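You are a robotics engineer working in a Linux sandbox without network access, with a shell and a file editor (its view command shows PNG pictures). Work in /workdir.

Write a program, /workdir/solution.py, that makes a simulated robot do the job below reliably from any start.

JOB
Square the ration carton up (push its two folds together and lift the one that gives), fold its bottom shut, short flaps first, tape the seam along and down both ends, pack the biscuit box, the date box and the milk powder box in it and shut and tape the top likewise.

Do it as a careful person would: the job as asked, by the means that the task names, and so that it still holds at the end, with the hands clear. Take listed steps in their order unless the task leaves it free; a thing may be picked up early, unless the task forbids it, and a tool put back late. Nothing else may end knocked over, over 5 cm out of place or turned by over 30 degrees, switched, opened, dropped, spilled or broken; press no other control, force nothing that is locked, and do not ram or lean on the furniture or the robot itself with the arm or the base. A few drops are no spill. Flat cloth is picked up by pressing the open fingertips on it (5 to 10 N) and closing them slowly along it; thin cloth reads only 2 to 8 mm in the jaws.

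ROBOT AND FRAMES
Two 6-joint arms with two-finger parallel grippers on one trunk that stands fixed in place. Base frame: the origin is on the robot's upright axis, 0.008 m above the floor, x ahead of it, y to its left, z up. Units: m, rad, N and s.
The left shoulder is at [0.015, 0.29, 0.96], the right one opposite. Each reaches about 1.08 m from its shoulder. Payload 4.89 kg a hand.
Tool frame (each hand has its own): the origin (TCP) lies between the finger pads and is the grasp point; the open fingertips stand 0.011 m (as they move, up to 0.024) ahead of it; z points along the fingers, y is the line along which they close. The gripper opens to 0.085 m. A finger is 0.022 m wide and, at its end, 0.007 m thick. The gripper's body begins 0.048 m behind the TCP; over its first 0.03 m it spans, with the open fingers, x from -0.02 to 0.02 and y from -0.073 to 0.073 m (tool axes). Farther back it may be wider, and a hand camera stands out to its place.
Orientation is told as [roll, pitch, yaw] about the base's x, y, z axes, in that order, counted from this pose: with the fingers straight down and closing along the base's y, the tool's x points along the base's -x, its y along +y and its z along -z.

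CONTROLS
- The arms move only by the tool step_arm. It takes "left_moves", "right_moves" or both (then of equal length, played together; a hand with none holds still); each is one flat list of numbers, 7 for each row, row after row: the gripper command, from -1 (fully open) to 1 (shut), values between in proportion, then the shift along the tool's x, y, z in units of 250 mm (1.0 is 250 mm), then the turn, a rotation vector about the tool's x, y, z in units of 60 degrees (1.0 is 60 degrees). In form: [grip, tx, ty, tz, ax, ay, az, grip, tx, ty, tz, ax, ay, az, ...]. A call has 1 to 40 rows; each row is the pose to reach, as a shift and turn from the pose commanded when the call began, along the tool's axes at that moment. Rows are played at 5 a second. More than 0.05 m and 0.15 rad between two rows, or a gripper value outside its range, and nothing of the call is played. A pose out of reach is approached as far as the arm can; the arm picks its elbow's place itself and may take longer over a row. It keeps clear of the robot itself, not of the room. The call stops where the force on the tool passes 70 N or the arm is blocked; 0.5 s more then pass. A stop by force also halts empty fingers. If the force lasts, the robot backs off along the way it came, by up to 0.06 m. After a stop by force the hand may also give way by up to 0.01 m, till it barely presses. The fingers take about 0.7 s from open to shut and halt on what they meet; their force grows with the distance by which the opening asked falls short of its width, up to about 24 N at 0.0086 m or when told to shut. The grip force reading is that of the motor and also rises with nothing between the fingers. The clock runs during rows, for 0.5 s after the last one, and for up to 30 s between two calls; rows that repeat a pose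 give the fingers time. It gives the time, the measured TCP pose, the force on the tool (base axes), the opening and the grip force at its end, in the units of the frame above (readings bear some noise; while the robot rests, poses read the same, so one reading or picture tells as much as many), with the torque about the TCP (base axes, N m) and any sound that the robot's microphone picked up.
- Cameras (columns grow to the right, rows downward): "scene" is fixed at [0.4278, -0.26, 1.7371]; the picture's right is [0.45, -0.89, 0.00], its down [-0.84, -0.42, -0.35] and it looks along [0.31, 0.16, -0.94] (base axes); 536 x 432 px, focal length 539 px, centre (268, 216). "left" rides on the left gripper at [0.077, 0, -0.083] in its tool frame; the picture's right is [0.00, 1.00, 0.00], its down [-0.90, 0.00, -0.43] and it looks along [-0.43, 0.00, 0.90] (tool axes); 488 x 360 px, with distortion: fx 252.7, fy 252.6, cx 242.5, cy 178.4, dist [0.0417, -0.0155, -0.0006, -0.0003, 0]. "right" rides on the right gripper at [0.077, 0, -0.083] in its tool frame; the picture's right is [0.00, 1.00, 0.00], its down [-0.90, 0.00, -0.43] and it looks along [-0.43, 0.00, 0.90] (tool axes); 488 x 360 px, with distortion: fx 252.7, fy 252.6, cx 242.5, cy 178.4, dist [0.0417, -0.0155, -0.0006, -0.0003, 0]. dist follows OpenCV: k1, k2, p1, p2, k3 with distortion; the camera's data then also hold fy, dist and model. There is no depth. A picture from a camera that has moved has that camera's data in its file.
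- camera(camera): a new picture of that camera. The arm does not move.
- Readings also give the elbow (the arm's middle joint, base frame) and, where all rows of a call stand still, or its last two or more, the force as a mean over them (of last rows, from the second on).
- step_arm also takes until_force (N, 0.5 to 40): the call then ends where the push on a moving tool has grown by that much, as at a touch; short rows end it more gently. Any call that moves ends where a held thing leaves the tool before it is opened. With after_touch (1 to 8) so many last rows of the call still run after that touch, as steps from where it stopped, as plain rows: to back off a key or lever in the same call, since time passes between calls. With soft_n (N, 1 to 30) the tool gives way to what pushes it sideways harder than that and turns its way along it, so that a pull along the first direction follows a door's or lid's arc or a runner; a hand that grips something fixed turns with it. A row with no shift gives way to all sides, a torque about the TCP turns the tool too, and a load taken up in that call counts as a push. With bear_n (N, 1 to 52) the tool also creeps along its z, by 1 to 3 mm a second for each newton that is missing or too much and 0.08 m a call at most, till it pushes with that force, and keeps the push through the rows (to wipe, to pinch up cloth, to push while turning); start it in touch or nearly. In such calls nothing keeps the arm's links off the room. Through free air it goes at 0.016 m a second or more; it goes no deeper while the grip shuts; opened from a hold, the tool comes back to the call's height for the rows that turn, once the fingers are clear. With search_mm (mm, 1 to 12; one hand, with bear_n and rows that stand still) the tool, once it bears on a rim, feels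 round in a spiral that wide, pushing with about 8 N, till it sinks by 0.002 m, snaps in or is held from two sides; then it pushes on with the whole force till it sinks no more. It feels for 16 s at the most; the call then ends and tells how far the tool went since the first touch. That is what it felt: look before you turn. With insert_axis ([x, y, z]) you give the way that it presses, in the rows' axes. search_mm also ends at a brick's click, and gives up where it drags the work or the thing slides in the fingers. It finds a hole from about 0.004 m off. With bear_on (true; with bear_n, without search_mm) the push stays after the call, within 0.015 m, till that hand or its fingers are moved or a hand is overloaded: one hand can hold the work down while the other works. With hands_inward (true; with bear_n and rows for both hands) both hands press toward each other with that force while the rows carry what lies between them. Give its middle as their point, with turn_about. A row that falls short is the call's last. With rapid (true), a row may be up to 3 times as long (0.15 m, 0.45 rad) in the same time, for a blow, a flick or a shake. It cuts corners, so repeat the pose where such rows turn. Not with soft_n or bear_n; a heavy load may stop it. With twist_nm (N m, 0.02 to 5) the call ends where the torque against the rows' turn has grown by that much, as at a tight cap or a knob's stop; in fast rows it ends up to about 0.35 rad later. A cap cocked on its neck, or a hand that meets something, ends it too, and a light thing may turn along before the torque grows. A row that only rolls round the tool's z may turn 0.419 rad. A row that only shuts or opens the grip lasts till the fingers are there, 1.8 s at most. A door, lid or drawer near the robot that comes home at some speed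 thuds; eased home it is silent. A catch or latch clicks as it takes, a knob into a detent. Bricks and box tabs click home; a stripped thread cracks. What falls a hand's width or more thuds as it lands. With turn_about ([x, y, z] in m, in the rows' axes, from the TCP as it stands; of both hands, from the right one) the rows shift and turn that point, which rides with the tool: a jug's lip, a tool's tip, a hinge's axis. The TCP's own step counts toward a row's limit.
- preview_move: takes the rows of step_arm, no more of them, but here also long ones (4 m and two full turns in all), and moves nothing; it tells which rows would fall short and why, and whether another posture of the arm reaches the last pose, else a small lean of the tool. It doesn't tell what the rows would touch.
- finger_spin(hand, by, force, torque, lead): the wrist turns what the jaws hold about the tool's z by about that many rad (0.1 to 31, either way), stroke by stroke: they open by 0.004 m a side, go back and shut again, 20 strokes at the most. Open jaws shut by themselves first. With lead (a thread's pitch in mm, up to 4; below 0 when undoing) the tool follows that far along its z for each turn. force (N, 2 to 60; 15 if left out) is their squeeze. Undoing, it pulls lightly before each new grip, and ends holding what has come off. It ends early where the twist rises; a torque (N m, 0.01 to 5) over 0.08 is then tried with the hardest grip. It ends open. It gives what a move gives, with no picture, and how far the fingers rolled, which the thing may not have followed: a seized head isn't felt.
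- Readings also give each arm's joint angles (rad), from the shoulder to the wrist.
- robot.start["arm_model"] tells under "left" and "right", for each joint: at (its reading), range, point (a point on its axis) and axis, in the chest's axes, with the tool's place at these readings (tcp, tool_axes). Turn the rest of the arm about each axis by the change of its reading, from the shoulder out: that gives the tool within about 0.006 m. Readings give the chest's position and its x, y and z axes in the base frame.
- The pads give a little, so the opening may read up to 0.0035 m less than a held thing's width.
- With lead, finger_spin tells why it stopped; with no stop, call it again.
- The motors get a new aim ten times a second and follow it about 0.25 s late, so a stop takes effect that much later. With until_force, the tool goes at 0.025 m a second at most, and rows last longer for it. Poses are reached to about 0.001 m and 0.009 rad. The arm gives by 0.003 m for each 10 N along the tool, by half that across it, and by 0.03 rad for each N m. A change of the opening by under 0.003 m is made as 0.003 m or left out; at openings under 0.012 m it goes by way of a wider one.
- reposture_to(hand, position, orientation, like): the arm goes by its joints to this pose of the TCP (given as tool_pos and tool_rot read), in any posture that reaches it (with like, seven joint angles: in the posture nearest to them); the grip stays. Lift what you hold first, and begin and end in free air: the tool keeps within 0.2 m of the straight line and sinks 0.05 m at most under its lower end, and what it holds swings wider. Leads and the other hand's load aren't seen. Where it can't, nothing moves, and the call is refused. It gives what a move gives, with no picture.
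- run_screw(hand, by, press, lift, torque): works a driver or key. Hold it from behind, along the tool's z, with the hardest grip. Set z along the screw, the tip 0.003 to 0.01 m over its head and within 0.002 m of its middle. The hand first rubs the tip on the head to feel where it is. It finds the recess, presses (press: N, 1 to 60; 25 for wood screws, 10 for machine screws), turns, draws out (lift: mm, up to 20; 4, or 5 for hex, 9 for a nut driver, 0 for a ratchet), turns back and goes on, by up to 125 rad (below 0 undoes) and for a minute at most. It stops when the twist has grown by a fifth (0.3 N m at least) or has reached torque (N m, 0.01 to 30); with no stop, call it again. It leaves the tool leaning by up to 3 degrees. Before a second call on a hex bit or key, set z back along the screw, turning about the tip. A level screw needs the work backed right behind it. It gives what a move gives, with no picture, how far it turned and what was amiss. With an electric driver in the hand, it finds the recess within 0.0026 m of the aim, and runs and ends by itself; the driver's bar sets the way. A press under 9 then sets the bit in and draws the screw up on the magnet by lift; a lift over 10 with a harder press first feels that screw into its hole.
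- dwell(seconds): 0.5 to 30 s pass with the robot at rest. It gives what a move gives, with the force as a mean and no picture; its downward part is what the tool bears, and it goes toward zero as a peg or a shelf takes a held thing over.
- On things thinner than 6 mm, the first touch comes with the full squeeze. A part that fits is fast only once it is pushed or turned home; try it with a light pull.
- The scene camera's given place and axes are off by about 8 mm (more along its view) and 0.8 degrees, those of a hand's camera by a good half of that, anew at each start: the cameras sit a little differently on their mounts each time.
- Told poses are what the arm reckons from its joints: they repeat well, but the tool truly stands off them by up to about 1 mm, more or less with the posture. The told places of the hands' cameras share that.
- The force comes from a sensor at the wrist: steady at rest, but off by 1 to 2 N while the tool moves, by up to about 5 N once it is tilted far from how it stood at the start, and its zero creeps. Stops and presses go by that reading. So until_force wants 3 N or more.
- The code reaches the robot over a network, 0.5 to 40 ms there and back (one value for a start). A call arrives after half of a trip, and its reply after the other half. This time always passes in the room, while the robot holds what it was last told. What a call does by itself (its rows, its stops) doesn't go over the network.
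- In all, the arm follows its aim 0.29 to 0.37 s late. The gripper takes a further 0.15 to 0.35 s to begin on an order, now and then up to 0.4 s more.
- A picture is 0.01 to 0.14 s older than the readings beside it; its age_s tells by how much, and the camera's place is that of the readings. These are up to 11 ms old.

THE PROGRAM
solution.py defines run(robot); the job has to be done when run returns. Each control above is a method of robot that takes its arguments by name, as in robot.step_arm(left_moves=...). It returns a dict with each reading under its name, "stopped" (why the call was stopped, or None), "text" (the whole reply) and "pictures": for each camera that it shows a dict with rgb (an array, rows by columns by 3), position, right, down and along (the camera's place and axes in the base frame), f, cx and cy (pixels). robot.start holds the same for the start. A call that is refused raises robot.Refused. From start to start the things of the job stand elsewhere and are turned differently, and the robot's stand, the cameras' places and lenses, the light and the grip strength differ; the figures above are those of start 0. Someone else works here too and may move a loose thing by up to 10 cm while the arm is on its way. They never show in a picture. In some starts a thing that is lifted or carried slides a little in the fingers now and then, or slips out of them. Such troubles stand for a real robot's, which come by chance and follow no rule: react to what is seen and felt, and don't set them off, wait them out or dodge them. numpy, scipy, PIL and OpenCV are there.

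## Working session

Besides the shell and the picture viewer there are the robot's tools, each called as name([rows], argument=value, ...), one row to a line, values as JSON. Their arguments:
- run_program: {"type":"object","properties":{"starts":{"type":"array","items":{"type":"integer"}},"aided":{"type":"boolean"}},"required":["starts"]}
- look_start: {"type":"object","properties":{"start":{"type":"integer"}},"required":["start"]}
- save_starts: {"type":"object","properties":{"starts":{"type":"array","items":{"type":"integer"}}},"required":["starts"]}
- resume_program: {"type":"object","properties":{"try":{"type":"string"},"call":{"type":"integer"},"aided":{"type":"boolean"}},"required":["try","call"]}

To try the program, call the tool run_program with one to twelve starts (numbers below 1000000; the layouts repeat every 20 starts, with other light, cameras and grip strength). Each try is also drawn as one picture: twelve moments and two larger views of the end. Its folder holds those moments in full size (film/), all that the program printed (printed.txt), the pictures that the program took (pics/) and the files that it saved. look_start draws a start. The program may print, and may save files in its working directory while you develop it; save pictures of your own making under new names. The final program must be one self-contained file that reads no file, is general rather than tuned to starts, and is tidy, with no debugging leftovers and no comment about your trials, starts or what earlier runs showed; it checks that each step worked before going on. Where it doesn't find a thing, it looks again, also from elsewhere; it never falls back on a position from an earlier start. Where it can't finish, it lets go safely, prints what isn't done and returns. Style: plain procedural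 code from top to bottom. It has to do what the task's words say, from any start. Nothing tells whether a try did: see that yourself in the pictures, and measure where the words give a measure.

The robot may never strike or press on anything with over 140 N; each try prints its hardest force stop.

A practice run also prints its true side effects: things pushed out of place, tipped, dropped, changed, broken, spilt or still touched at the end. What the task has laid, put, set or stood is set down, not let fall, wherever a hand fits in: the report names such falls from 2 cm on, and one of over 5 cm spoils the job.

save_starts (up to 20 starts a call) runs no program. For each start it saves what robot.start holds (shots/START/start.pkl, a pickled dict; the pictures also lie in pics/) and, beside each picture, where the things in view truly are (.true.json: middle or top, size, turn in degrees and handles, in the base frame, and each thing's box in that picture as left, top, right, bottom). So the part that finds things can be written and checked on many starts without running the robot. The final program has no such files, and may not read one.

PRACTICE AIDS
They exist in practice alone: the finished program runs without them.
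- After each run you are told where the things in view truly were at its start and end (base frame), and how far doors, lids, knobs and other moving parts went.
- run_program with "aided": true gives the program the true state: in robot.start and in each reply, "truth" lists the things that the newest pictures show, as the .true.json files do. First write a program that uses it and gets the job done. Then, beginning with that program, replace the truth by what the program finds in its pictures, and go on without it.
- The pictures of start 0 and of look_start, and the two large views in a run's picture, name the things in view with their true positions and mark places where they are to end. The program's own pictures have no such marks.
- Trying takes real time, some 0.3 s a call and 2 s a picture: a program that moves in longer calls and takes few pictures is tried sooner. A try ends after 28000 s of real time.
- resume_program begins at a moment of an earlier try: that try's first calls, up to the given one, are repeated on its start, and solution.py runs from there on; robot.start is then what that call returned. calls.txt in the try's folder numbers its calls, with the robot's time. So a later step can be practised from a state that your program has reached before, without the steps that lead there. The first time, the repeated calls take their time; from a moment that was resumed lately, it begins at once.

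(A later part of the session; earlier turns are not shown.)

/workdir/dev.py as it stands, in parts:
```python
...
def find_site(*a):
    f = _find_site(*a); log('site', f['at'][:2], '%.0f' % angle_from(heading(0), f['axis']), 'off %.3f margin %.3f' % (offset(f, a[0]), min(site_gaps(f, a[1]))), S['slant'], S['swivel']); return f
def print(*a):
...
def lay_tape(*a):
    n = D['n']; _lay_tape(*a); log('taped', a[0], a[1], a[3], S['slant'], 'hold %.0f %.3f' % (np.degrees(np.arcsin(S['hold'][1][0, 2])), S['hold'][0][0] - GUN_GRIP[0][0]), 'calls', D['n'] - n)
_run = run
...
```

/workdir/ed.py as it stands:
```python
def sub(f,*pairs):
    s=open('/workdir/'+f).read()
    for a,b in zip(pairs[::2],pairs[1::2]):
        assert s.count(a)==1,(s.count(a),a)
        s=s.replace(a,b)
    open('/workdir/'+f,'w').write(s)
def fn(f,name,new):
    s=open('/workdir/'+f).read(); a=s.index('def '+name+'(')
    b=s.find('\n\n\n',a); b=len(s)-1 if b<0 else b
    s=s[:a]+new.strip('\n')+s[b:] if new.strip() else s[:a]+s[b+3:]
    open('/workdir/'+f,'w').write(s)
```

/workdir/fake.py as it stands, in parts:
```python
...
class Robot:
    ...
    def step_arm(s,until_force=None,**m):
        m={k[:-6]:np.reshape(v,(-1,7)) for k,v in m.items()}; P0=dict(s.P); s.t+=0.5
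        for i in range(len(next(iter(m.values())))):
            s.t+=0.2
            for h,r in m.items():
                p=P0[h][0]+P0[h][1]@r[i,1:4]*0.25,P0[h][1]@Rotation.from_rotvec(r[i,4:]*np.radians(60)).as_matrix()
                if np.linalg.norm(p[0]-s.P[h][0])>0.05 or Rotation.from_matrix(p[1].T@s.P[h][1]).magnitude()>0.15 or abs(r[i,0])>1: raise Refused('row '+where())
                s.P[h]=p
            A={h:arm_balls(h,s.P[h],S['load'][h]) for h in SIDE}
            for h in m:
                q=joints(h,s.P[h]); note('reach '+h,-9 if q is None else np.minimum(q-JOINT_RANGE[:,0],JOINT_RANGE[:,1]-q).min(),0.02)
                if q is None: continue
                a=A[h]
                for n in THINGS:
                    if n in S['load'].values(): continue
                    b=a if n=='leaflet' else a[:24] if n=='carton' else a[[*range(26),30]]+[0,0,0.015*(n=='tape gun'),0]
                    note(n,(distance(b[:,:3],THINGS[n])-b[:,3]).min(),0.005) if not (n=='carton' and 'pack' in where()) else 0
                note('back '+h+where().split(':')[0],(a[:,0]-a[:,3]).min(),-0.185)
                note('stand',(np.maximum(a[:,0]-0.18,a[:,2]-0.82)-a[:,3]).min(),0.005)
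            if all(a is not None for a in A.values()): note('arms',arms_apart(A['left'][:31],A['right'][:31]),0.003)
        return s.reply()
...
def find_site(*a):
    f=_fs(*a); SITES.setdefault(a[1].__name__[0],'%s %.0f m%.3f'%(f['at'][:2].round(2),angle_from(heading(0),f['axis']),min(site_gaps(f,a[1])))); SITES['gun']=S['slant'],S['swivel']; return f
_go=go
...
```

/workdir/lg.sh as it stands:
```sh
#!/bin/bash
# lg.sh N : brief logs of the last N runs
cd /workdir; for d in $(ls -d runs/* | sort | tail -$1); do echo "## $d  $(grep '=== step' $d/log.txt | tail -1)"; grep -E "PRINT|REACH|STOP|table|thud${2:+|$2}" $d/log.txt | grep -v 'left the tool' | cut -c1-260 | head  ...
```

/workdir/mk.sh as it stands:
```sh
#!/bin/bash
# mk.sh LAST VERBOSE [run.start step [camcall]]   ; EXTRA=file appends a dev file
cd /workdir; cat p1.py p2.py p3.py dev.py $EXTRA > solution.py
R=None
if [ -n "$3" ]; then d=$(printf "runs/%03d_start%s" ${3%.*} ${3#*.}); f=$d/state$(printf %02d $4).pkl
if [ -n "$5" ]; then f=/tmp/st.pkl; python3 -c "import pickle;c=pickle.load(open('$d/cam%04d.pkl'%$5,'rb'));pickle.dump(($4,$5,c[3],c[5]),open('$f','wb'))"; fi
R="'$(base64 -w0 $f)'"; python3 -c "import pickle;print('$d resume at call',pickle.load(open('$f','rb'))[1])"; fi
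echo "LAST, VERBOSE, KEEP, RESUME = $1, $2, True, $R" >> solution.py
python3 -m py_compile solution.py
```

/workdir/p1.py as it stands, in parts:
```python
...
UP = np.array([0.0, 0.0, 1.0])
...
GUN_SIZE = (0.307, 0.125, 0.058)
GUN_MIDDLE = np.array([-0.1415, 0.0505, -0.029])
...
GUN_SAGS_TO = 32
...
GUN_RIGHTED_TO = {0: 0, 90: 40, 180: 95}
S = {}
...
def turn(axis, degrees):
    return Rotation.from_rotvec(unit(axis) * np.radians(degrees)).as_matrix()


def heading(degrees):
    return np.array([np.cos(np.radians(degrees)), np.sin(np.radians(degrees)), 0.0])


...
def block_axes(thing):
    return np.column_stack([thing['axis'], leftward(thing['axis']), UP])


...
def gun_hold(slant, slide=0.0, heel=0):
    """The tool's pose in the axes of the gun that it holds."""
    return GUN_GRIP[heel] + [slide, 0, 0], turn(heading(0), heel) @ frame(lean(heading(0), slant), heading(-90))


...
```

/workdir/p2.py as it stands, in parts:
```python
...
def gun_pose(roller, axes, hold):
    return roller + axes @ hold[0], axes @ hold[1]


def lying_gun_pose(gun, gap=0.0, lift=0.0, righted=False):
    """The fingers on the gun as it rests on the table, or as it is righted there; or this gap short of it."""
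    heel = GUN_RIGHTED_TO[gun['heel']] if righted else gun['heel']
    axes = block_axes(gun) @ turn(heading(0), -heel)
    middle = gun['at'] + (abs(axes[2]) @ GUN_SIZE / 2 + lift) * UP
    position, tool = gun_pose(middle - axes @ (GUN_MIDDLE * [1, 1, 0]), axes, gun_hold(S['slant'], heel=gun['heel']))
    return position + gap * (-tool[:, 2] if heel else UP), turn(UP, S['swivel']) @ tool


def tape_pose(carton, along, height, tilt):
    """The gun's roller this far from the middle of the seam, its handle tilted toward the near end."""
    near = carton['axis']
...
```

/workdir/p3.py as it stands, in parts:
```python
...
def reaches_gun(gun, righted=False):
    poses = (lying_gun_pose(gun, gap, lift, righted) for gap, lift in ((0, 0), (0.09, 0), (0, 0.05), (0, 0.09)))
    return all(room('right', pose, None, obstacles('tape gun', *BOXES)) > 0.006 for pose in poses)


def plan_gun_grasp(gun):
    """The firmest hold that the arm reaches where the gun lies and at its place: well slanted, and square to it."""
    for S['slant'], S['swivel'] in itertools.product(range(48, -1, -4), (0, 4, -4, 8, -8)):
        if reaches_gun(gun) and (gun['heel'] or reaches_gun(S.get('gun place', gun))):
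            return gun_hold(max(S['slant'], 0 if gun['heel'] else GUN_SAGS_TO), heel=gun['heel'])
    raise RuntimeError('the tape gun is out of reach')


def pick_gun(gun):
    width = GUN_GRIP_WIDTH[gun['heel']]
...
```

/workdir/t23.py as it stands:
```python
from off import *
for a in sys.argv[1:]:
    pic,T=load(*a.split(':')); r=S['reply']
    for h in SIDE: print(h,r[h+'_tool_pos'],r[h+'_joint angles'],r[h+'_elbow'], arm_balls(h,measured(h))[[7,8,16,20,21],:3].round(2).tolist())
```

View /workdir/v/a.png

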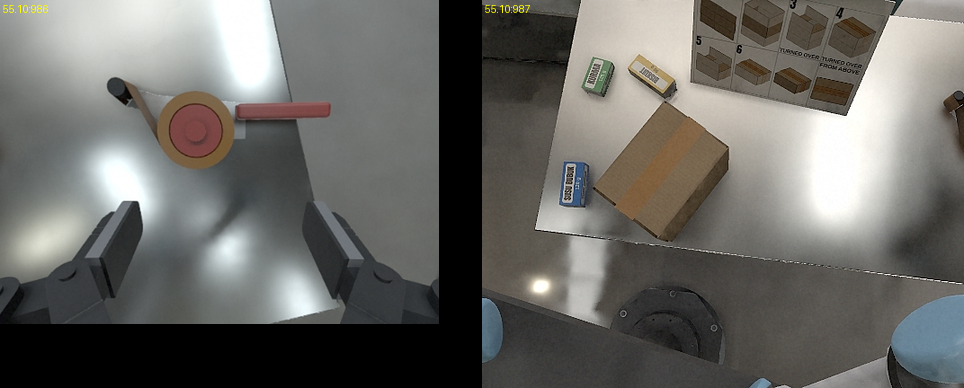

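```bash
cd /workdir && cat > e.py <<'E'
from ed import *
fn('p2.py','lying_gun_pose','''
def lying_gun_pose(gun, gap=0.0, lift=0.0, righted=False):
    """The fingers on the gun as it rests on the table, or as it is righted there; or this gap short of it."""
    tilt, slant, swivel = S['gun grasp']
    heel = GUN_RIGHTED_TO[gun['heel']] if righted else gun['heel']
    axes = block_axes(gun) @ turn(heading(0), -heel)
    middle = gun['at'] + (abs(axes[2]) @ GUN_SIZE / 2 + 0.025 * np.radians(abs(tilt)) + lift) * UP
    position, tool = gun_pose(middle - axes @ (GUN_MIDDLE * [1, 1, 0]), axes, gun_hold(slant, heel=gun['heel']))
    tool = turn(UP, swivel) @ turn(gun['axis'], tilt) @ tool
    return position + gap * (-tool[:, 2] if heel or tilt else UP), tool
''')
fn('p3.py','plan_gun_grasp','''
def plan_gun_grasp(gun):
    """The firmest hold that the arm reaches where the gun lies and at its place: well slanted, and square to it."""
    for tilt, slant, swivel in itertools.product((0, 12, -12, 24, -24), range(48, -17, -4), (0, 4, -4, 8, -8)):
        S['gun grasp'] = tilt, slant, swivel
        if reaches_gun(gun) and (gun['heel'] or reaches_gun(S.get('gun place', gun))):
            return gun_hold(slant if gun['heel'] else max(slant, GUN_SAGS_TO), heel=gun['heel'])
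    raise RuntimeError('the tape gun is out of reach')
''')
sub('dev.py',"S['slant'], S['swivel']); return f","S['gun grasp']); return f","a[3], S['slant'],","a[3], S['gun grasp'],")
sub('fake.py',"S['slant'],S['swivel']","S['gun grasp']","0.015*(n=='tape gun')","0.017*(n=='tape gun')")
E
python3 e.py; grep -n "S\['slant'\]\|S\['swivel'\]" p?.py t18.py t23.py; ./fk.sh 1 7 18 11; ./mk.sh 99 1
```

```text
t18.py:25:    n,S['slant']=map(int,n.split(':')); use(n); S['hold']=gun_hold(S['slant'])
1 {'s': '[ 0.55 -0.29] -102 m0.028', 'gun': (0, 44, 0), 'c': '[0.53 0.01] 160 m0.026', 'parks': 3} t=874 cpu=14 
      stand (0.0, 'put_gun_back:1077/set_gun_down:1067')
18 {'s': '[ 0.49 -0.08] -90 m0.027', 'gun': (0, 32, -8), 'c': '[0.53 0.01] 160 m0.026', 'parks': 2} t=824 cpu=7 
      back lefttip_carton (-0.201, 'tip_carton:1208/go:379')
7 {'s': '[ 0.5  -0.14] -93 m0.028', 'gun': (0, 20, 0), 'c': '[0.53 0.01] 160 m0.026', 'parks': 2} t=883 cpu=14 
      back lefttip_carton (-0.194, 'tip_carton:1208/go:379')
11 {'s': '[ 0.71 -0.2 ] -93 m0.020', 'gun': (0, 48, -8), 'c': '[ 0.68 -0.11] 170 m0.014', 'parks': 2} t=860 cpu=32
```

run_program(starts=[20,21,25,27,28,37,38,39])

```text
start 20: the program ran to its end; ended at 905 s after 347 calls; force stops 0; side effects: none; picture: runs/056_start20/film.png
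truly, at the start (base frame, m): ration carton middle [0.697, -0.189, 0.75], turned -49.0 degrees; biscuit box middle [0.494, 0.052, 0.766], turned -106.0 degrees; ration carton inside top [0.663, -0.219, 0.837], turned -49.0 degrees; date box middle [0.733, 0.071, 0.764], turned -52.0 degrees; milk powder box middle [0.613, 0.162, 0.768], turned -49.0 degrees; ration carton left bottom flap middle [0.606, -0.222, 0.757], turned to 0.0 degrees (shut 90.0, open 0.0); ration carton front bottom flap middle [0.626, -0.251, 0.75], turned to 0.0 degrees (shut 90.0, open 0.0); ration carton left top flap middle [0.741, -0.104, 0.757], turned to 0.0 degrees (shut 90.0, open 0.0); ration carton back bottom flap middle [0.738, -0.379, 0.76], turned to 0.0 degrees (shut 90.0, open 0.0); ration carton left wall middle [0.673, -0.163, 0.757], turned to 2.0 degrees (shut 90.0, open 0.0); ration carton front top flap middle [0.767, -0.128, 0.75], turned to 0.0 degrees (shut 90.0, open 0.0); ration carton back wall middle [0.808, -0.317, 0.76], turned to 178.0 degrees (shut 90.0, open 0.0)
truly, at the end (base frame, m): ration carton middle [0.496, -0.072, 0.885], turned -18.0 degrees; biscuit box middle [0.514, 0.252, 0.766], turned -137.0 degrees; date box middle [0.892, 0.249, 0.764], turned -53.0 degrees; milk powder box middle [0.733, 0.282, 0.768], turned -50.0 degrees
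truly, parts that move: ration carton left bottom flap turns from 90 (shut) to 0 (open) degrees: 0 at the start, -0.2 to 92.5 on the way, 87.8 at the end; ration carton front bottom flap turns from 90 (shut) to 0 (open) degrees: 0 at the start, 0 to 90.3 on the way, 52.2 at the end; ration carton left top flap turns from 90 (shut) to 0 (open) degrees: 0 at the start, 0 to 0 on the way, -0 at the end; ration carton back bottom flap turns from 90 (shut) to 0 (open) degrees: 0 at the start, 0 to 90.3 on the way, 52.2 at the end; ration carton left wall turns from 90 (shut) to 0 (open) degrees: 2 at the start, 2 to 135 on the way, 89.2 at the end; ration carton front top flap turns from 90 (shut) to 0 (open) degrees: 0 at the start, -0.9 to 1 on the way, 0.4 at the end; ration carton back wall turns from 90 (shut) to 0 (open) degrees: 178 at the start, 45 to 178 on the way, 90.6 at the end; ration carton back top flap turns from 90 (shut) to 0 (open) degrees: 0 at the start, 0 to 2.4 on the way, 1.4 at the end
Trying again, since the date box slipped out of the fingers
Trying again, since the tape gun slipped out of the fingers
Trying again, since the tape gun slipped out of the fingers
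Trying again, since the fingers missed the tape gun
Trying again, since the fingers missed the tape gun
Trying again, since the fingers missed the tape gun
Trying again, since the tape gun is out of reach
Trying again, since the tape gun is out of reach
Stopped, since the tape gun is out of reach. Not done: taping the bottom, laying the tape gun down, tipping the carton on its end, standing it upright, bringing it within reach, packing the biscuit box, packing the date box, packing the milk powder box, shutting the top, taping the top, putting the tape gun back.

start 21: the program ran to its end; ended at 1412 s after 630 calls; force stops 0; side effects: none; picture: runs/056_start21/film.png
truly, at the start (base frame, m): ration carton middle [0.427, -0.284, 0.736], turned -101.0 degrees; biscuit box middle [0.395, 0.052, 0.752], turned -140.0 degrees; ration carton inside top [0.383, -0.276, 0.823], turned -101.0 degrees; date box middle [0.401, -0.076, 0.75], turned -157.0 degrees; milk powder box middle [0.624, -0.037, 0.754], turned 108.0 degrees; ration carton back top flap middle [0.487, -0.469, 0.746], turned to 0.0 degrees (shut 90.0, open 0.0); ration carton back wall middle [0.395, -0.451, 0.746], turned to 178.0 degrees (shut 90.0, open 0.0); red tape gun middle [0.372, -0.723, 0.763], turned -1.0 degrees; leaflet middle [0.797, -0.443, 0.867], turned -101.0 degrees; ration carton back bottom flap middle [0.303, -0.433, 0.746], turned to 0.0 degrees (shut 90.0, open 0.0); ration carton front top flap middle [0.519, -0.302, 0.736], turned to 0.0 degrees (shut 90.0, open 0.0); ration carton left top flap middle [0.522, -0.267, 0.743], turned to 0.0 degrees (shut 90.0, open 0.0); ration carton left wall middle [0.434, -0.25, 0.743], turned to 2.0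 degrees (shut 90.0, open 0.0)
truly, at the end (base frame, m): ration carton middle [0.501, -0.063, 0.787], turned 160.0 degrees; milk powder box middle [0.526, 0.01, 0.758], turned 69.0 degrees
truly, parts that move: ration carton back top flap turns from 90 (shut) to 0 (open) degrees: 0 at the start, 0 to 90.3 on the way, 90.2 at the end; ration carton back wall turns from 90 (shut) to 0 (open) degrees: 178 at the start, 45 to 178 on the way, 89 at the end; ration carton back bottom flap turns from 90 (shut) to 0 (open) degrees: 0 at the start, 0 to 90.3 on the way, 90 at the end; ration carton front top flap turns from 90 (shut) to 0 (open) degrees: 0 at the start, -1.2 to 90.3 on the way, 90.2 at the end; ration carton left top flap turns from 90 (shut) to 0 (open) degrees: 0 at the start, 0 to 91.8 on the way, 90 at the end; ration carton left wall turns from 90 (shut) to 0 (open) degrees: 2 at the start, 2 to 135 on the way, 91 at the end; ration carton front bottom flap turns from 90 (shut) to 0 (open) degrees: 0 at the start, 0 to 90.3 on the way, 90 at the end; ration carton left bottom flap turns from 90 (shut) to 0 (open) degrees: 0 at the start, 0 to 92.8 on the way, 89.7 at the end
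Trying again, since there is no room to set the date box aside
The carton is packed and taped.

start 25: the program ran to its end; ended at 642 s after 241 calls; force stops 0; side effects: none; picture: runs/056_start25/film.png
truly, at the start (base frame, m): ration carton middle [0.48, -0.117, 0.739], turned -88.0 degrees; biscuit box middle [0.435, 0.238, 0.755], turned -172.0 degrees; ration carton inside top [0.435, -0.119, 0.825], turned -88.0 degrees; date box middle [0.376, 0.088, 0.753], turned 76.0 degrees; milk powder box middle [0.591, 0.187, 0.757], turned 45.0 degrees; ration carton back top flap middle [0.581, -0.283, 0.748], turned to 0.0 degrees (shut 90.0, open 0.0); ration carton back wall middle [0.487, -0.287, 0.748], turned to 178.0 degrees (shut 90.0, open 0.0); ration carton front top flap middle [0.573, -0.113, 0.739], turned to 0.0 degrees (shut 90.0, open 0.0); red tape gun middle [0.548, -0.479, 0.766], turned 16.0 degrees; ration carton left top flap middle [0.568, -0.079, 0.746], turned to 0.0 degrees (shut 90.0, open 0.0); ration carton back bottom flap middle [0.393, -0.291, 0.748], turned to 0.0 degrees (shut 90.0, open 0.0); leaflet middle [0.812, -0.056, 0.87], turned -85.0 degrees; ration carton left wall middle [0.478, -0.082, 0.746], turned to 2.0 degrees (shut 90.0, open 0.0); ration carton front bottom flap middle [0.386, -0.121, 0.739], turned to 0.0 degrees (shut 90.0, open 0.0); ration carton left bottom flap middle [0.388, -0.086, 0.746], turned to 0.0 degrees (shut 90.0, open 0.0)
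truly, at the end (base frame, m): ration carton middle [0.488, 0.02, 0.739], turned -93.0 degrees; biscuit box middle [0.435, 0.238, 0.755], turned -172.0 degrees; ration carton inside top [0.443, 0.022, 0.825], turned -93.0 degrees; date box middle [0.296, 0.189, 0.753], turned 75.0 degrees; milk powder box middle [0.591, 0.327, 0.757], turned 45.0 degrees; ration carton back wall middle [0.481, -0.137, 0.806], turned to 158.0 degrees (shut 90.0, open 0.0); ration carton right wall middle [0.479, -0.179, 0.771], turned to 22.0 degrees (shut 90.0, open 0.0); ration carton back bottom flap middle [0.387, -0.133, 0.805], turned to 1.5 degrees (shut 90.0, open 0.0); ration carton right bottom flap middle [0.389, -0.175, 0.77], turned to -0.5 degrees (shut 90.0, open 0.0); ration carton back top flap middle [0.575, -0.141, 0.806], turned to 0.0 degrees (shut 90.0, open 0.0); ration carton right top flap middle [0.569, -0.183, 0.771], turned to 0.0 degrees (shut 90.0, open 0.0); ration carton front bottom flap middle [0.394, 0.024, 0.739], turned to 0.2 degrees (shut 90.0, open 0.0); ration carton front top flap middle [0.582, 0.016, 0.739], turned to 0.9 degrees (shut 90.0, open 0.0); ration carton left wall middle [0.49, 0.062, 0.774], turned to 22.0 degrees (shut 90.0, open 0.0); ration carton left bottom flap middle [0.4, 0.066, 0.774], turned to 0.0 degrees (shut 90.0, open 0.0); red tape gun middle [0.548, -0.479, 0.766], turned 16.0 degrees
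truly, parts that move: ration carton back top flap turns from 90 (shut) to 0 (open) degrees: 0 at the start, 0 to 0 on the way, 0 at the end; ration carton back wall turns from 90 (shut) to 0 (open) degrees: 178 at the start, 46.7 to 178 on the way, 158 at the end; ration carton front top flap turns from 90 (shut) to 0 (open) degrees: 0 at the start, 0 to 0.9 on the way, 0.9 at the end; ration carton left top flap turns from 90 (shut) to 0 (open) degrees: 0 at the start, 0 to 0 on the way, -0 at the end; ration carton back bottom flap turns from 90 (shut) to 0 (open) degrees: 0 at the start, 0 to 1.6 on the way, 1.5 at the end; ration carton left wall turns from 90 (shut) to 0 (open) degrees: 2 at the start, 2 to 133.3 on the way, 22 at the end; ration carton front bottom flap turns from 90 (shut) to 0 (open) degrees: 0 at the start, 0 to 0.2 on the way, 0.2 at the end; ration carton left bottom flap turns from 90 (shut) to 0 (open) degrees: 0 at the start, 0 to 0 on the way, 0 at the end
Trying again, since the carton's walls do not stay upright
Trying again, since the carton's walls do not stay upright
Trying again, since the carton's walls do not stay upright
Trying again, since a hand did not find the surface that it was to press on
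Trying again, since a pose was out of reach
Trying again, since a pose was out of reach
Trying again, since a pose was out of reach
Trying again, since a pose was out of reach
Trying again, since a pose was out of reach
Trying again, since a pose was out of reach
Stopped, since a pose was out of reach. Not done: standing it bottom up, shutting the bottom, taping the bottom, laying the tape gun down, tipping the carton on its end, standing it upright, bringing it within reach, packing the biscuit box, packing the date box, packing the milk powder box, shutting the top, taping the top, putting the tape gun back.

start 27: the program ran to its end; ended at 2973 s after 1627 calls; force stops 0; side effects: none; picture: runs/056_start27/film.png
truly, at the start (base frame, m): ration carton middle [0.471, -0.069, 0.749], turned -83.0 degrees; biscuit box middle [0.526, 0.202, 0.765], turned -42.0 degrees; ration carton inside top [0.427, -0.074, 0.836], turned -83.0 degrees; date box middle [0.803, 0.128, 0.763], turned -159.0 degrees; milk powder box middle [0.684, 0.091, 0.767], turned -87.0 degrees; ration carton back wall middle [0.492, -0.237, 0.759], turned to 178.0 degrees (shut 90.0, open 0.0); ration carton back top flap middle [0.585, -0.226, 0.759], turned to 0.0 degrees (shut 90.0, open 0.0); ration carton back bottom flap middle [0.399, -0.249, 0.759], turned to 0.0 degrees (shut 90.0, open 0.0); ration carton front top flap middle [0.564, -0.057, 0.749], turned to 0.0 degrees (shut 90.0, open 0.0); ration carton left wall middle [0.466, -0.034, 0.756], turned to 2.0 degrees (shut 90.0, open 0.0); ration carton front bottom flap middle [0.378, -0.081, 0.749], turned to 0.0 degrees (shut 90.0, open 0.0); red tape gun middle [0.487, -0.475, 0.776], turned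 -8.0 degrees; ration carton left top flap middle [0.556, -0.023, 0.756], turned to 0.0 degrees (shut 90.0, open 0.0); leaflet middle [0.814, -0.226, 0.88], turned -112.0 degrees; ration carton left bottom flap middle [0.377, -0.045, 0.756], turned to 0.0 degrees (shut 90.0, open 0.0)
truly, at the end (base frame, m): ration carton middle [0.497, -0.064, 0.8], turned 161.0 degrees; milk powder box middle [0.524, 0.01, 0.771], turned -109.0 degrees; red tape gun middle [0.476, -0.488, 0.776], turned 15.0 degrees
truly, parts that move: ration carton back wall turns from 90 (shut) to 0 (open) degrees: 178 at the start, 45 to 178 on the way, 88.6 at the end; ration carton back top flap turns from 90 (shut) to 0 (open) degrees: 0 at the start, -0.4 to 90.3 on the way, 90 at the end; ration carton back bottom flap turns from 90 (shut) to 0 (open) degrees: 0 at the start, 0 to 90.3 on the way, 90 at the end; ration carton front top flap turns from 90 (shut) to 0 (open) degrees: 0 at the start, -0.7 to 90.3 on the way, 89.2 at the end; ration carton left wall turns from 90 (shut) to 0 (open) degrees: 2 at the start, 2 to 135 on the way, 91.4 at the end; ration carton front bottom flap turns from 90 (shut) to 0 (open) degrees: 0 at the start, -0.1 to 90.3 on the way, 90 at the end; ration carton left top flap turns from 90 (shut) to 0 (open) degrees: 0 at the start, 0 to 92.7 on the way, 89.7 at the end; ration carton left bottom flap turns from 90 (shut) to 0 (open) degrees: 0 at the start, -0.2 to 92.9 on the way, 89.7 at the end
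Trying again, since the fingers missed the biscuit box
Trying again, since the tape does not take
Trying again, since the tape does not take
Trying again, since the tape does not take
Trying again, since the tape does not take
Trying again, since the tape does not take
Trying again, since the tape does not take
Trying again, since the tape does not take
Trying again, since the tape does not take
Trying again, since the tape does not take
Stopped, since the tape does not take. Not done: taping the top, putting the tape gun back.

start 28: the program ran to its end; ended at 1426 s after 644 calls; force stops 0; side effects: none; picture: runs/056_start28/film.png
truly, at the start (base frame, m): ration carton middle [0.582, -0.187, 0.74], turned -78.0 degrees; biscuit box middle [0.5, 0.028, 0.756], turned -14.0 degrees; ration carton inside top [0.539, -0.196, 0.826], turned -78.0 degrees; date box middle [0.443, 0.165, 0.754], turned -122.0 degrees; milk powder box middle [0.61, 0.197, 0.758], turned -108.0 degrees; ration carton back wall middle [0.616, -0.353, 0.749], turned to 178.0 degrees (shut 90.0, open 0.0); ration carton back bottom flap middle [0.524, -0.372, 0.749], turned to 0.0 degrees (shut 90.0, open 0.0); ration carton back top flap middle [0.708, -0.334, 0.749], turned to 0.0 degrees (shut 90.0, open 0.0); red tape gun middle [0.722, -0.601, 0.767], turned 6.0 degrees; leaflet middle [0.865, -0.297, 0.87], turned -86.0 degrees; ration carton front bottom flap middle [0.49, -0.205, 0.74], turned to 0.0 degrees (shut 90.0, open 0.0); ration carton left wall middle [0.575, -0.152, 0.746], turned to 2.0 degrees (shut 90.0, open 0.0); ration carton front top flap middle [0.674, -0.168, 0.74], turned to 0.0 degrees (shut 90.0, open 0.0); ration carton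 left top flap middle [0.663, -0.134, 0.746], turned to 0.0 degrees (shut 90.0, open 0.0); ration carton left bottom flap middle [0.487, -0.17, 0.746], turned to 0.0 degrees (shut 90.0, open 0.0)
truly, at the end (base frame, m): ration carton middle [0.499, -0.067, 0.79], turned 159.0 degrees; milk powder box middle [0.523, 0.008, 0.761], turned 68.0 degrees
truly, parts that move: ration carton back wall turns from 90 (shut) to 0 (open) degrees: 178 at the start, 45 to 178 on the way, 90.8 at the end; ration carton back bottom flap turns from 90 (shut) to 0 (open) degrees: 0 at the start, 0 to 90.3 on the way, 90 at the end; ration carton back top flap turns from 90 (shut) to 0 (open) degrees: 0 at the start, 0 to 90.3 on the way, 90.2 at the end; ration carton front bottom flap turns from 90 (shut) to 0 (open) degrees: 0 at the start, -0.4 to 90.3 on the way, 90 at the end; ration carton left wall turns from 90 (shut) to 0 (open) degrees: 2 at the start, 2 to 135 on the way, 89.2 at the end; ration carton front top flap turns from 90 (shut) to 0 (open) degrees: 0 at the start, -1.4 to 90.3 on the way, 90.2 at the end; ration carton left top flap turns from 90 (shut) to 0 (open) degrees: 0 at the start, 0 to 92.1 on the way, 90 at the end; ration carton left bottom flap turns from 90 (shut) to 0 (open) degrees: 0 at the start, -0.2 to 93 on the way, 89.7 at the end
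The carton is packed and taped.

start 37: the program ran to its end; ended at 806 s after 342 calls; force stops 0; side effects: none; picture: runs/056_start37/film.png
truly, at the start (base frame, m): ration carton middle [0.458, -0.173, 0.751], turned -100.0 degrees; biscuit box middle [0.374, 0.062, 0.768], turned -117.0 degrees; ration carton inside top [0.414, -0.165, 0.838], turned -100.0 degrees; date box middle [0.492, 0.021, 0.766], turned 146.0 degrees; milk powder box middle [0.568, 0.163, 0.77], turned -175.0 degrees; leaflet middle [0.775, -0.236, 0.882], turned -113.0 degrees; ration carton back top flap middle [0.521, -0.357, 0.761], turned to 0.0 degrees (shut 90.0, open 0.0); ration carton front top flap middle [0.55, -0.189, 0.751], turned to 0.0 degrees (shut 90.0, open 0.0); ration carton back wall middle [0.428, -0.34, 0.761], turned to 178.0 degrees (shut 90.0, open 0.0); ration carton left top flap middle [0.552, -0.154, 0.758], turned to 0.0 degrees (shut 90.0, open 0.0); ration carton left wall middle [0.464, -0.138, 0.758], turned to 2.0 degrees (shut 90.0, open 0.0); red tape gun middle [0.469, -0.664, 0.779], turned 19.0 degrees; ration carton back bottom flap middle [0.336, -0.324, 0.761], turned to 0.0 degrees (shut 90.0, open 0.0)
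truly, at the end (base frame, m): ration carton middle [0.479, -0.039, 0.886], turned -29.0 degrees; biscuit box middle [0.773, 0.143, 0.768], turned -117.0 degrees; ration carton inside top [0.521, 0.037, 0.931], turned -29.0 degrees; date box middle [0.392, 0.261, 0.766], turned 147.0 degrees; milk powder box middle [0.549, 0.264, 0.77], turned -174.0 degrees
truly, parts that move: ration carton back top flap turns from 90 (shut) to 0 (open) degrees: 0 at the start, 0 to 2.7 on the way, 1.3 at the end; ration carton front top flap turns from 90 (shut) to 0 (open) degrees: 0 at the start, -1.4 to 0.4 on the way, 0.3 at the end; ration carton back wall turns from 90 (shut) to 0 (open) degrees: 178 at the start, 45 to 178 on the way, 90.1 at the end; ration carton left top flap turns from 90 (shut) to 0 (open) degrees: 0 at the start, 0 to 0 on the way, -0 at the end; ration carton left wall turns from 90 (shut) to 0 (open) degrees: 2 at the start, 2 to 135 on the way, 89.9 at the end; ration carton back bottom flap turns from 90 (shut) to 0 (open) degrees: 0 at the start, 0 to 90.3 on the way, 52 at the end; ration carton left bottom flap turns from 90 (shut) to 0 (open) degrees: 0 at the start, -0.6 to 92.8 on the way, 87.5 at the end; ration carton front bottom flap turns from 90 (shut) to 0 (open) degrees: 0 at the start, 0 to 90.3 on the way, 52 at the end
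Trying again, since the milk powder box slipped out of the fingers
Trying again, since the tape gun slipped out of the fingers
Trying again, since the tape gun is out of reach
Trying again, since the tape gun is out of reach
Trying again, since the tape gun is out of reach
Trying again, since the tape gun is out of reach
Trying again, since the tape gun is out of reach
Trying again, since the tape gun is out of reach
Stopped, since the tape gun is out of reach. Not done: taping the bottom, laying the tape gun down, tipping the carton on its end, standing it upright, bringing it within reach, packing the biscuit box, packing the date box, packing the milk powder box, shutting the top, taping the top, putting the tape gun back.

start 38: the program ran to its end; ended at 2934 s after 1300 calls; force stops 0; side effects: none; picture: runs/056_start38/film.png
truly, at the start (base frame, m): ration carton middle [0.474, -0.043, 0.746], turned -90.0 degrees; biscuit box middle [0.426, 0.159, 0.763], turned -143.0 degrees; ration carton inside top [0.43, -0.043, 0.833], turned -90.0 degrees; date box middle [0.552, 0.279, 0.761], turned -138.0 degrees; milk powder box middle [0.695, 0.204, 0.765], turned 22.0 degrees; ration carton back top flap middle [0.569, -0.213, 0.756], turned to 0.0 degrees (shut 90.0, open 0.0); ration carton front top flap middle [0.568, -0.043, 0.746], turned to 0.0 degrees (shut 90.0, open 0.0); ration carton left top flap middle [0.564, -0.008, 0.753], turned to 0.0 degrees (shut 90.0, open 0.0); ration carton back wall middle [0.475, -0.213, 0.756], turned to 178.0 degrees (shut 90.0, open 0.0); ration carton left wall middle [0.474, -0.008, 0.753], turned to 2.0 degrees (shut 90.0, open 0.0); ration carton right top flap middle [0.565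, -0.248, 0.749], turned to -0.0 degrees (shut 90.0, open 0.0); ration carton right wall middle [0.475, -0.248, 0.749], turned to 2.0 degrees (shut 90.0, open 0.0); ration carton back bottom flap middle [0.381, -0.213, 0.756], turned to 0.0 degrees (shut 90.0, open 0.0); ration carton front bottom flap middle [0.381, -0.043, 0.746], turned to 0.0 degrees (shut 90.0, open 0.0); ration carton left bottom flap middle [0.384, -0.008, 0.753], turned to 0.0 degrees (shut 90.0, open 0.0); ration carton right bottom flap middle [0.385, -0.248, 0.749], turned to -0.0 degrees (shut 90.0, open 0.0)
truly, at the end (base frame, m): ration carton middle [0.496, -0.058, 0.797], turned 161.0 degrees; milk powder box middle [0.523, 0.014, 0.768], turned -108.0 degrees; red tape gun middle [0.5, -0.476, 0.774], turned 22.0 degrees
truly, parts that move: ration carton back top flap turns from 90 (shut) to 0 (open) degrees: 0 at the start, 0 to 90.3 on the way, 90.3 at the end; ration carton front top flap turns from 90 (shut) to 0 (open) degrees: 0 at the start, -0.8 to 90.3 on the way, 90.2 at the end; ration carton left top flap turns from 90 (shut) to 0 (open) degrees: 0 at the start, 0 to 92.2 on the way, 90 at the end; ration carton back wall turns from 90 (shut) to 0 (open) degrees: 178 at the start, 45 to 178 on the way, 89.1 at the end; ration carton left wall turns from 90 (shut) to 0 (open) degrees: 2 at the start, 2 to 135 on the way, 90.9 at the end; ration carton right top flap turns from 90 (shut) to 0 (open) degrees: -0 at the start, -0 to 92.3 on the way, 90 at the end; ration carton right wall turns from 90 (shut) to 0 (open) degrees: 2 at the start, 2 to 135 on the way, 90.9 at the end; ration carton back bottom flap turns from 90 (shut) to 0 (open) degrees: 0 at the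 start, 0 to 90.3 on the way, 90 at the end
Trying again, since the tape gun does not come to lie at its place
Trying again, since the tape gun does not come to lie at its place
Trying again, since the tape gun does not come to lie at its place
Trying again, since the tape gun does not come to lie at its place
Trying again, since the tape gun does not come to lie at its place
Trying again, since the tape gun does not come to lie at its place
Trying again, since the tape gun does not come to lie at its place
Stopped, since the tape gun does not come to lie at its place. Not done: putting the tape gun back.

start 39: the program ran to its end; ended at 1404 s after 668 calls; force stops 0; side effects: none; picture: runs/056_start39/film.png
truly, at the start (base frame, m): ration carton middle [0.485, -0.18, 0.742], turned -104.0 degrees; biscuit box middle [0.372, 0.06, 0.758], turned -104.0 degrees; ration carton inside top [0.442, -0.169, 0.829], turned -104.0 degrees; date box middle [0.528, 0.031, 0.756], turned -130.0 degrees; milk powder box middle [0.654, 0.195, 0.76], turned -179.0 degrees; leaflet middle [0.826, -0.333, 0.873], turned -105.0 degrees; ration carton back top flap middle [0.534, -0.368, 0.752], turned to 0.0 degrees (shut 90.0, open 0.0); ration carton back wall middle [0.443, -0.345, 0.752], turned to 178.0 degrees (shut 90.0, open 0.0); ration carton front top flap middle [0.576, -0.203, 0.742], turned to 0.0 degrees (shut 90.0, open 0.0); red tape gun middle [0.494, -0.686, 0.769], turned 26.0 degrees; ration carton left top flap middle [0.581, -0.168, 0.749], turned to 0.0 degrees (shut 90.0, open 0.0); ration carton left wall middle [0.493, -0.146, 0.749], turned to 2.0 degrees (shut 90.0, open 0.0); ration carton left bottom flap middle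 [0.406, -0.124, 0.749], turned to 0.0 degrees (shut 90.0, open 0.0); ration carton back bottom flap middle [0.352, -0.322, 0.752], turned to 0.0 degrees (shut 90.0, open 0.0); ration carton front bottom flap middle [0.394, -0.157, 0.742], turned to 0.0 degrees (shut 90.0, open 0.0)
truly, at the end (base frame, m): ration carton middle [0.498, -0.069, 0.792], turned 161.0 degrees; milk powder box middle [0.521, 0.002, 0.764], turned 72.0 degrees
truly, parts that move: ration carton back top flap turns from 90 (shut) to 0 (open) degrees: 0 at the start, 0 to 90.3 on the way, 90.2 at the end; ration carton back wall turns from 90 (shut) to 0 (open) degrees: 178 at the start, 45 to 178 on the way, 90.3 at the end; ration carton front top flap turns from 90 (shut) to 0 (open) degrees: 0 at the start, -0.4 to 90.3 on the way, 90.2 at the end; ration carton left top flap turns from 90 (shut) to 0 (open) degrees: 0 at the start, 0 to 91.9 on the way, 89.9 at the end; ration carton left wall turns from 90 (shut) to 0 (open) degrees: 2 at the start, 2 to 135 on the way, 89.7 at the end; ration carton left bottom flap turns from 90 (shut) to 0 (open) degrees: 0 at the start, -1.2 to 92.7 on the way, 89.7 at the end; ration carton back bottom flap turns from 90 (shut) to 0 (open) degrees: 0 at the start, 0 to 90.3 on the way, 90 at the end; ration carton front bottom flap turns from 90 (shut) to 0 (open) degrees: 0 at the start, -0.1 to 90.3 on the way, 90 at the end
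Trying again, since the biscuit box slipped out of the fingers
Trying again, since the biscuit box slipped out of the fingers
Trying again, since the date box slipped out of the fingers
The carton is packed and taped.
```

```bash
cd /workdir; ./lg.sh 8
```

```text
## runs/056_start20   250 === step 9 tape_seam t=650
   4 === step 1 feel_table t=3
  31 table 0.7470 [] {'scene': array([  0.1, -13.6,   0. ]), 'left': array([ 3.5, -1.6,  1.1]), 'right': array([-1.7,  0.9, -0.5])}
  80 PRINT Trying again, since the date box slipped out of the fingers [('park_box', 1010), ('set_box_aside', 1005), ('set_box_down', 980), ('move', 293), ('play', 280)] [[0.0, 0.1, 0.4], [-0.3, 0.1, 0.3]]
 261 PRINT Trying again, since the tape gun slipped out of the fingers [('tape_seam', 1327), ('pick_gun', 1052), ('nudge', 298), ('move', 293), ('play', 280)] [[-4.3, 1.8, 7.7], [0.3, 1.2, -0.7]]
 276    ['heard: thud'] [0.2, 0.8, 0.2]
 276 PRINT Trying again, since the tape gun slipped out of the fingers [('tape_seam', 1332), ('go', 379), ('play', 280)] [[-2.7, 1.5, 7.0], [0.2, 0.8, 0.2]]
 293 PRINT Trying again, since the fingers missed the tape gun [('tape_seam', 1327), ('put_gun_back', 1082), ('pick_gun', 1049), ('require', 227)] [[-2.0, 0.4, 6.9], [0.9, -2.7, 8.6]]
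 306 PRINT Trying again, since the fingers missed the tape gun [('tape_seam', 1327), ('put_gun_back', 1082), ('pick_gun', 1049), ('require', 227)] [[-1.9, 0.5, 7.1], [-0.4, -2.2, 7.6]]
## runs/056_start21   608 === step 19 put_gun_back t=1343
   4 === step 1 feel_table t=3
  29 table 0.7335 [] {'scene': array([ -4.8, -19.6,   0. ]), 'left': array([-1.1,  0.3, -0.3]), 'right': array([4.2, 6.9, 1.3])}
  76 PRINT Trying again, since there is no room to set the date box aside [('park_box', 1010), ('set_box_aside', 1006)] [[0.1, 0.3, -1.7], [0.0, 0.0, -0.1]]
 627 PRINT The carton is packed and taped.  
## runs/056_start25   204 === step 7 tip_carton t=584
   7 === step 1 feel_table t=8
  30 table 0.7361 [] {'scene': array([ 9. , 12.8,  0. ]), 'left': array([ 4.5, -4.9,  1.4]), 'right': array([-3.6,  0.6, -1.1])}
 124 PRINT Trying again, since the carton's walls do not stay upright [('square_up', 1184), ('require', 227)] [[-2.3, -0.7, -0.2], [0.1, -0.2, -1.1]]
 152 PRINT Trying again, since the carton's walls do not stay upright [('square_up', 1184), ('require', 227)] [[-2.5, -0.3, -0.6], [0.2, 0.4, -1.1]]
 179 PRINT Trying again, since the carton's walls do not stay upright [('square_up', 1184), ('require', 227)] [[-1.9, -0.9, -1.0], [0.3, 0.0, -0.4]]
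 219 PRINT Trying again, since a hand did not find the surface that it was to press on [('tip_carton', 1214), ('tip_over', 1195), ('press', 1462), ('press', 323), ('require', 227)] [[-0.7, -2.6, 0.0], [1.2, -0.3, 5.6]]
 226 REACH ["right hand out of reach, approached as far as the arm can: row 5 (row 5: the arm would meet the robot's body; short by 0.006 m and 0.0 rad)"]
 227 REACH ["right hand out of reach, approached as far as the arm can: row 1 (row 1: the arm would meet the robot's body; short by 0.011 m and 0.0 rad)"]
## runs/056_start27   705 === step 18 tape_seam t=1496
   4 === step 1 feel_table t=3
  27 table 0.7463 [] {'scene': array([-12.4,   1.7,   0. ]), 'left': array([0.8, 0.8, 0.2]), 'right': array([-1.7, -3.1, -0.5])}
  50 PRINT Trying again, since the fingers missed the biscuit box [('park_box', 1010), ('pick_box', 974)] [[-0.2, 0.6, -0.2], [-0.2, 0.0, -0.9]]
 286 PRINT Trying again, since the tape does not take [('tape_seam', 1336), ('lay_tape', 1507), ('lay_tape', 1319)] [[-0.9, -1.0, 20.8], [-2.5, 0.5, -4.8]]
 372 PRINT Trying again, since the tape does not take [('tape_seam', 1336), ('lay_tape', 1507), ('lay_tape', 1319)] [[-3.5, 1.2, 21.7], [-1.1, 0.7, -5.5]]
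 781 PRINT Trying again, since the tape does not take [('tape_seam', 1336), ('lay_tape', 1507), ('lay_tape', 1319)] [[-1.0, -3.7, 23.1], [-2.4, 0.0, -5.0]]
 873 PRINT Trying again, since the tape does not take [('tape_seam', 1336), ('lay_tape', 1507), ('lay_tape', 1319)] [[-3.0, 1.2, 23.4], [-2.1, -0.6, -5.7]]
1014 PRINT Trying again, since the tape does not take [('tape_seam', 1336), ('lay_tape', 1507), ('lay_tape', 1319)] [[-0.3, 4.8, 23.1], [-2.6, -1.3, -4.8]]
## runs/056_start28   626 === step 19 put_gun_back t=1360
   4 === step 1 feel_table t=3
  27 table 0.7370 [] {'scene': array([-14.1,  -5.3,   0. ]), 'left': array([ 5.9, -2.2,  1.8]), 'right': array([2.4, 3.1, 0.7])}
 642 PRINT The carton is packed and taped.  
## runs/056_start37   220 === step 9 tape_seam t=589
   4 === step 1 feel_table t=3
  28 table 0.7483 [] {'scene': array([-1.5, 10.5,  0. ]), 'left': array([ 0.8, -0.5,  0.3]), 'right': array([-0.7,  3.1, -0.2])}
  47 PRINT Trying again, since the milk powder box slipped out of the fingers [('park_box', 1010), ('pick_box', 972), ('nudge', 298), ('move', 293), ('play', 280)] [[0.0, 0.2, -1.0], [-0.2, -0.4, -0.9]]
 299    ['heard: thud'] [-0.3, -0.7, 1.1]
 299 PRINT Trying again, since the tape gun slipped out of the fingers [('tape_seam', 1336), ('lay_tape', 1507), ('lay_tape', 1313), ('nudge', 298), ('move', 293), ('play', 280)] [[-1.5, 1.4, 7.0], [-0.3, -0.7, 1.1]]
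 310 PRINT Trying again, since the tape gun is out of reach [('tape_seam', 1327), ('put_gun_back', 1082), ('pick_gun', 1041), ('plan_gun_grasp', 1036)] [[-1.0, 0.7, 7.7], [-0.6, 0.2, 0.3]]
 315 PRINT Trying again, since the tape gun is out of reach [('tape_seam', 1327), ('put_gun_back', 1082), ('pick_gun', 1041), ('plan_gun_grasp', 1036)] [[-0.8, 1.1, 7.9], [-0.2, -0.7, -1.7]]
 319 PRINT Trying again, since the tape gun is out of reach [('tape_seam', 1327), ('put_gun_back', 1082), ('pick_gun', 1041), ('plan_gun_grasp', 1036)] [[-0.3, 0.7, 7.3], [0.0, -0.4, -2.3]]
## runs/056_start38   598 === step 19 put_gun_back t=1298
  13 === step 1 feel_table t=16
  36 table 0.7438 [] {'scene': array([0., 0., 0.]), 'left': array([-0.5,  0.9, -0.2]), 'right': array([-0.9, -0.3, -0.3])}
 683 PRINT Trying again, since the tape gun does not come to lie at its place [('put_gun_back', 1083)] [[1.3, 0.5, 1.3], [-0.2, -0.5, -4.1]]
 772 PRINT Trying again, since the tape gun does not come to lie at its place [('put_gun_back', 1083)] [[-0.6, -0.4, -0.2], [0.1, -1.0, -3.7]]
 860 PRINT Trying again, since the tape gun does not come to lie at its place [('put_gun_back', 1083)] [[-0.2, -0.5, -0.3], [0.2, -0.4, -3.7]]
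 947 PRINT Trying again, since the tape gun does not come to lie at its place [('put_gun_back', 1083)] [[-0.3, -0.3, -0.3], [0.1, -1.0, -4.3]]
1032 PRINT Trying again, since the tape gun does not come to lie at its place [('put_gun_back', 1083)] [[-0.8, -0.1, -0.3], [1.0, -0.8, -3.6]]
1119 PRINT Trying again, since the tape gun does not come to lie at its place [('put_gun_back', 1083)] [[-1.1, -0.4, -0.2], [0.3, -0.9, -3.8]]
## runs/056_start39   651 === step 19 put_gun_back t=1342
  10 === step 1 feel_table t=10
  37 table 0.7390 [] {'scene': array([-12.1, -15.4,   0. ]), 'left': array([1.5, 5.4, 0.5]), 'right': array([4.7, 1.9, 1.4])}
 407 PRINT Trying again, since the biscuit box slipped out of the fingers [('pack', 1381), ('set_box_down', 979), ('go', 379), ('play', 280)] [[-0.6, -1.2, -1.0], [0.4, 0.2, 0.3]]
 422    ['heard: thud'] [0.5, 0.4, 0.6]
 422 PRINT Trying again, since the biscuit box slipped out of the fingers [('pack', 1381), ('set_box_down', 979), ('go', 379), ('play', 280)] [[-1.2, -0.7, -0.1], [0.5, 0.4, 0.6]]
 453 PRINT Trying again, since the date box slipped out of the fingers [('pack', 1379), ('pick_box', 972), ('nudge', 298), ('move', 293), ('play', 280)] [[-1.7, -1.2, -1.7], [1.0, 0.2, 0.4]]
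 665 PRINT The carton is packed and taped.  
```

```bash
cd /workdir; sed -n '/^ 250 /,$p' runs/056_start20/log.txt | cut -c1-130 | head -48; echo; sed -n '/^ 28[5-9] /,$p' runs/056_start37/log.txt | cut -c1-130 | head -32
```

```text
 250 press left 22.1/24 went 6.2 calls 2 [0.482 0.024 0.959]
 250 === step 9 tape_seam t=650
 253 see tape gun [ 1.009 -0.502] heel0 52 h0.058 fit 0.84  tilt None
 257 see tape gun [ 1.01  -0.501] heel0 52 h0.058 fit 0.58  tilt None
 260 grip {'right': 0.0} [(0.0219, 37.0)]
 261 STOP stopped in row 6 (right hand): the held thing left the tool; the commanded pose is now the measured one
 261 PRINT Trying again, since the tape gun slipped out of the fingers [('tape_seam', 1327), ('pick_gun', 1052), ('nudge', 298), (
 263 grip {'right': 0.012} [(0.012, 0.0)]
 267 see tape gun [ 1.008 -0.506] heel0 53 h0.058 fit 0.84  tilt None
 271 see tape gun [ 1.007 -0.507] heel0 52 h0.058 fit 0.56  tilt None
 274 grip {'right': 0.0} [(0.0228, 37.0)]
 276 STOP stopped in row 35 (right hand): the held thing left the tool; the commanded pose is now the measured one
 276    ['heard: thud'] [0.2, 0.8, 0.2]
 276 PRINT Trying again, since the tape gun slipped out of the fingers [('tape_seam', 1332), ('go', 379), ('play', 280)] [[-2.7, 1
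 278 grip {'right': 0.012} [(0.012, 0.1)]
 281 see tape gun None  tilt None
 283 see tape gun None  tilt None
 285 see tape gun [ 0.991 -0.147] heel0 127 h0.058 fit 0.81  tilt None
 288 see tape gun [ 0.982 -0.137] heel0 129 h0.058 fit 0.74  tilt None
 290 see tape gun [ 0.984 -0.14 ] heel0 130 h0.058 fit 0.64  tilt None
 293 grip {'right': 0.0} [(0.0288, 36.9)]
 293 PRINT Trying again, since the fingers missed the tape gun [('tape_seam', 1327), ('put_gun_back', 1082), ('pick_gun', 1049), (
 295 grip {'right': 0.0408} [(0.0408, 0.0)]
 301 see tape gun [ 0.991 -0.126] heel0 119 h0.058 fit 0.75  tilt None
 303 see tape gun [ 0.994 -0.132] heel0 120 h0.058 fit 0.60  tilt None
 306 grip {'right': 0.0} [(0.0297, 36.5)]
 306 PRINT Trying again, since the fingers missed the tape gun [('tape_seam', 1327), ('put_gun_back', 1082), ('pick_gun', 1049), (
 308 grip {'right': 0.0417} [(0.0417, 0.1)]
 314 see tape gun [ 0.996 -0.123] heel0 120 h0.058 fit 0.74  tilt None
 316 see tape gun [ 0.999 -0.126] heel0 120 h0.058 fit 0.59  tilt None
 319 grip {'right': 0.0} [(0.0291, 36.6)]
 319 PRINT Trying again, since the fingers missed the tape gun [('tape_seam', 1327), ('put_gun_back', 1082), ('pick_gun', 1049), (
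 321 grip {'right': 0.0411} [(0.0411, 0.1)]
 327 see tape gun [ 1.001 -0.12 ] heel0 121 h0.058 fit 0.78  tilt None
 327 PRINT Trying again, since the tape gun is out of reach [('tape_seam', 1327), ('put_gun_back', 1082), ('pick_gun', 1041), ('pl
 333 see tape gun [ 1.001 -0.119] heel0 121 h0.058 fit 0.75  tilt None
 333 PRINT Trying again, since the tape gun is out of reach [('tape_seam', 1327), ('put_gun_back', 1082), ('pick_gun', 1041), ('pl
 339 see tape gun [ 1.002 -0.12 ] heel0 122 h0.058 fit 0.73  tilt None
 339 PRINT Stopped, since the tape gun is out of reach. Not done: taping the bottom, laying the tape gun down, tipping the carton 
 341 grip {'left': 0.0615} [(0.0621, 0.1)]
```

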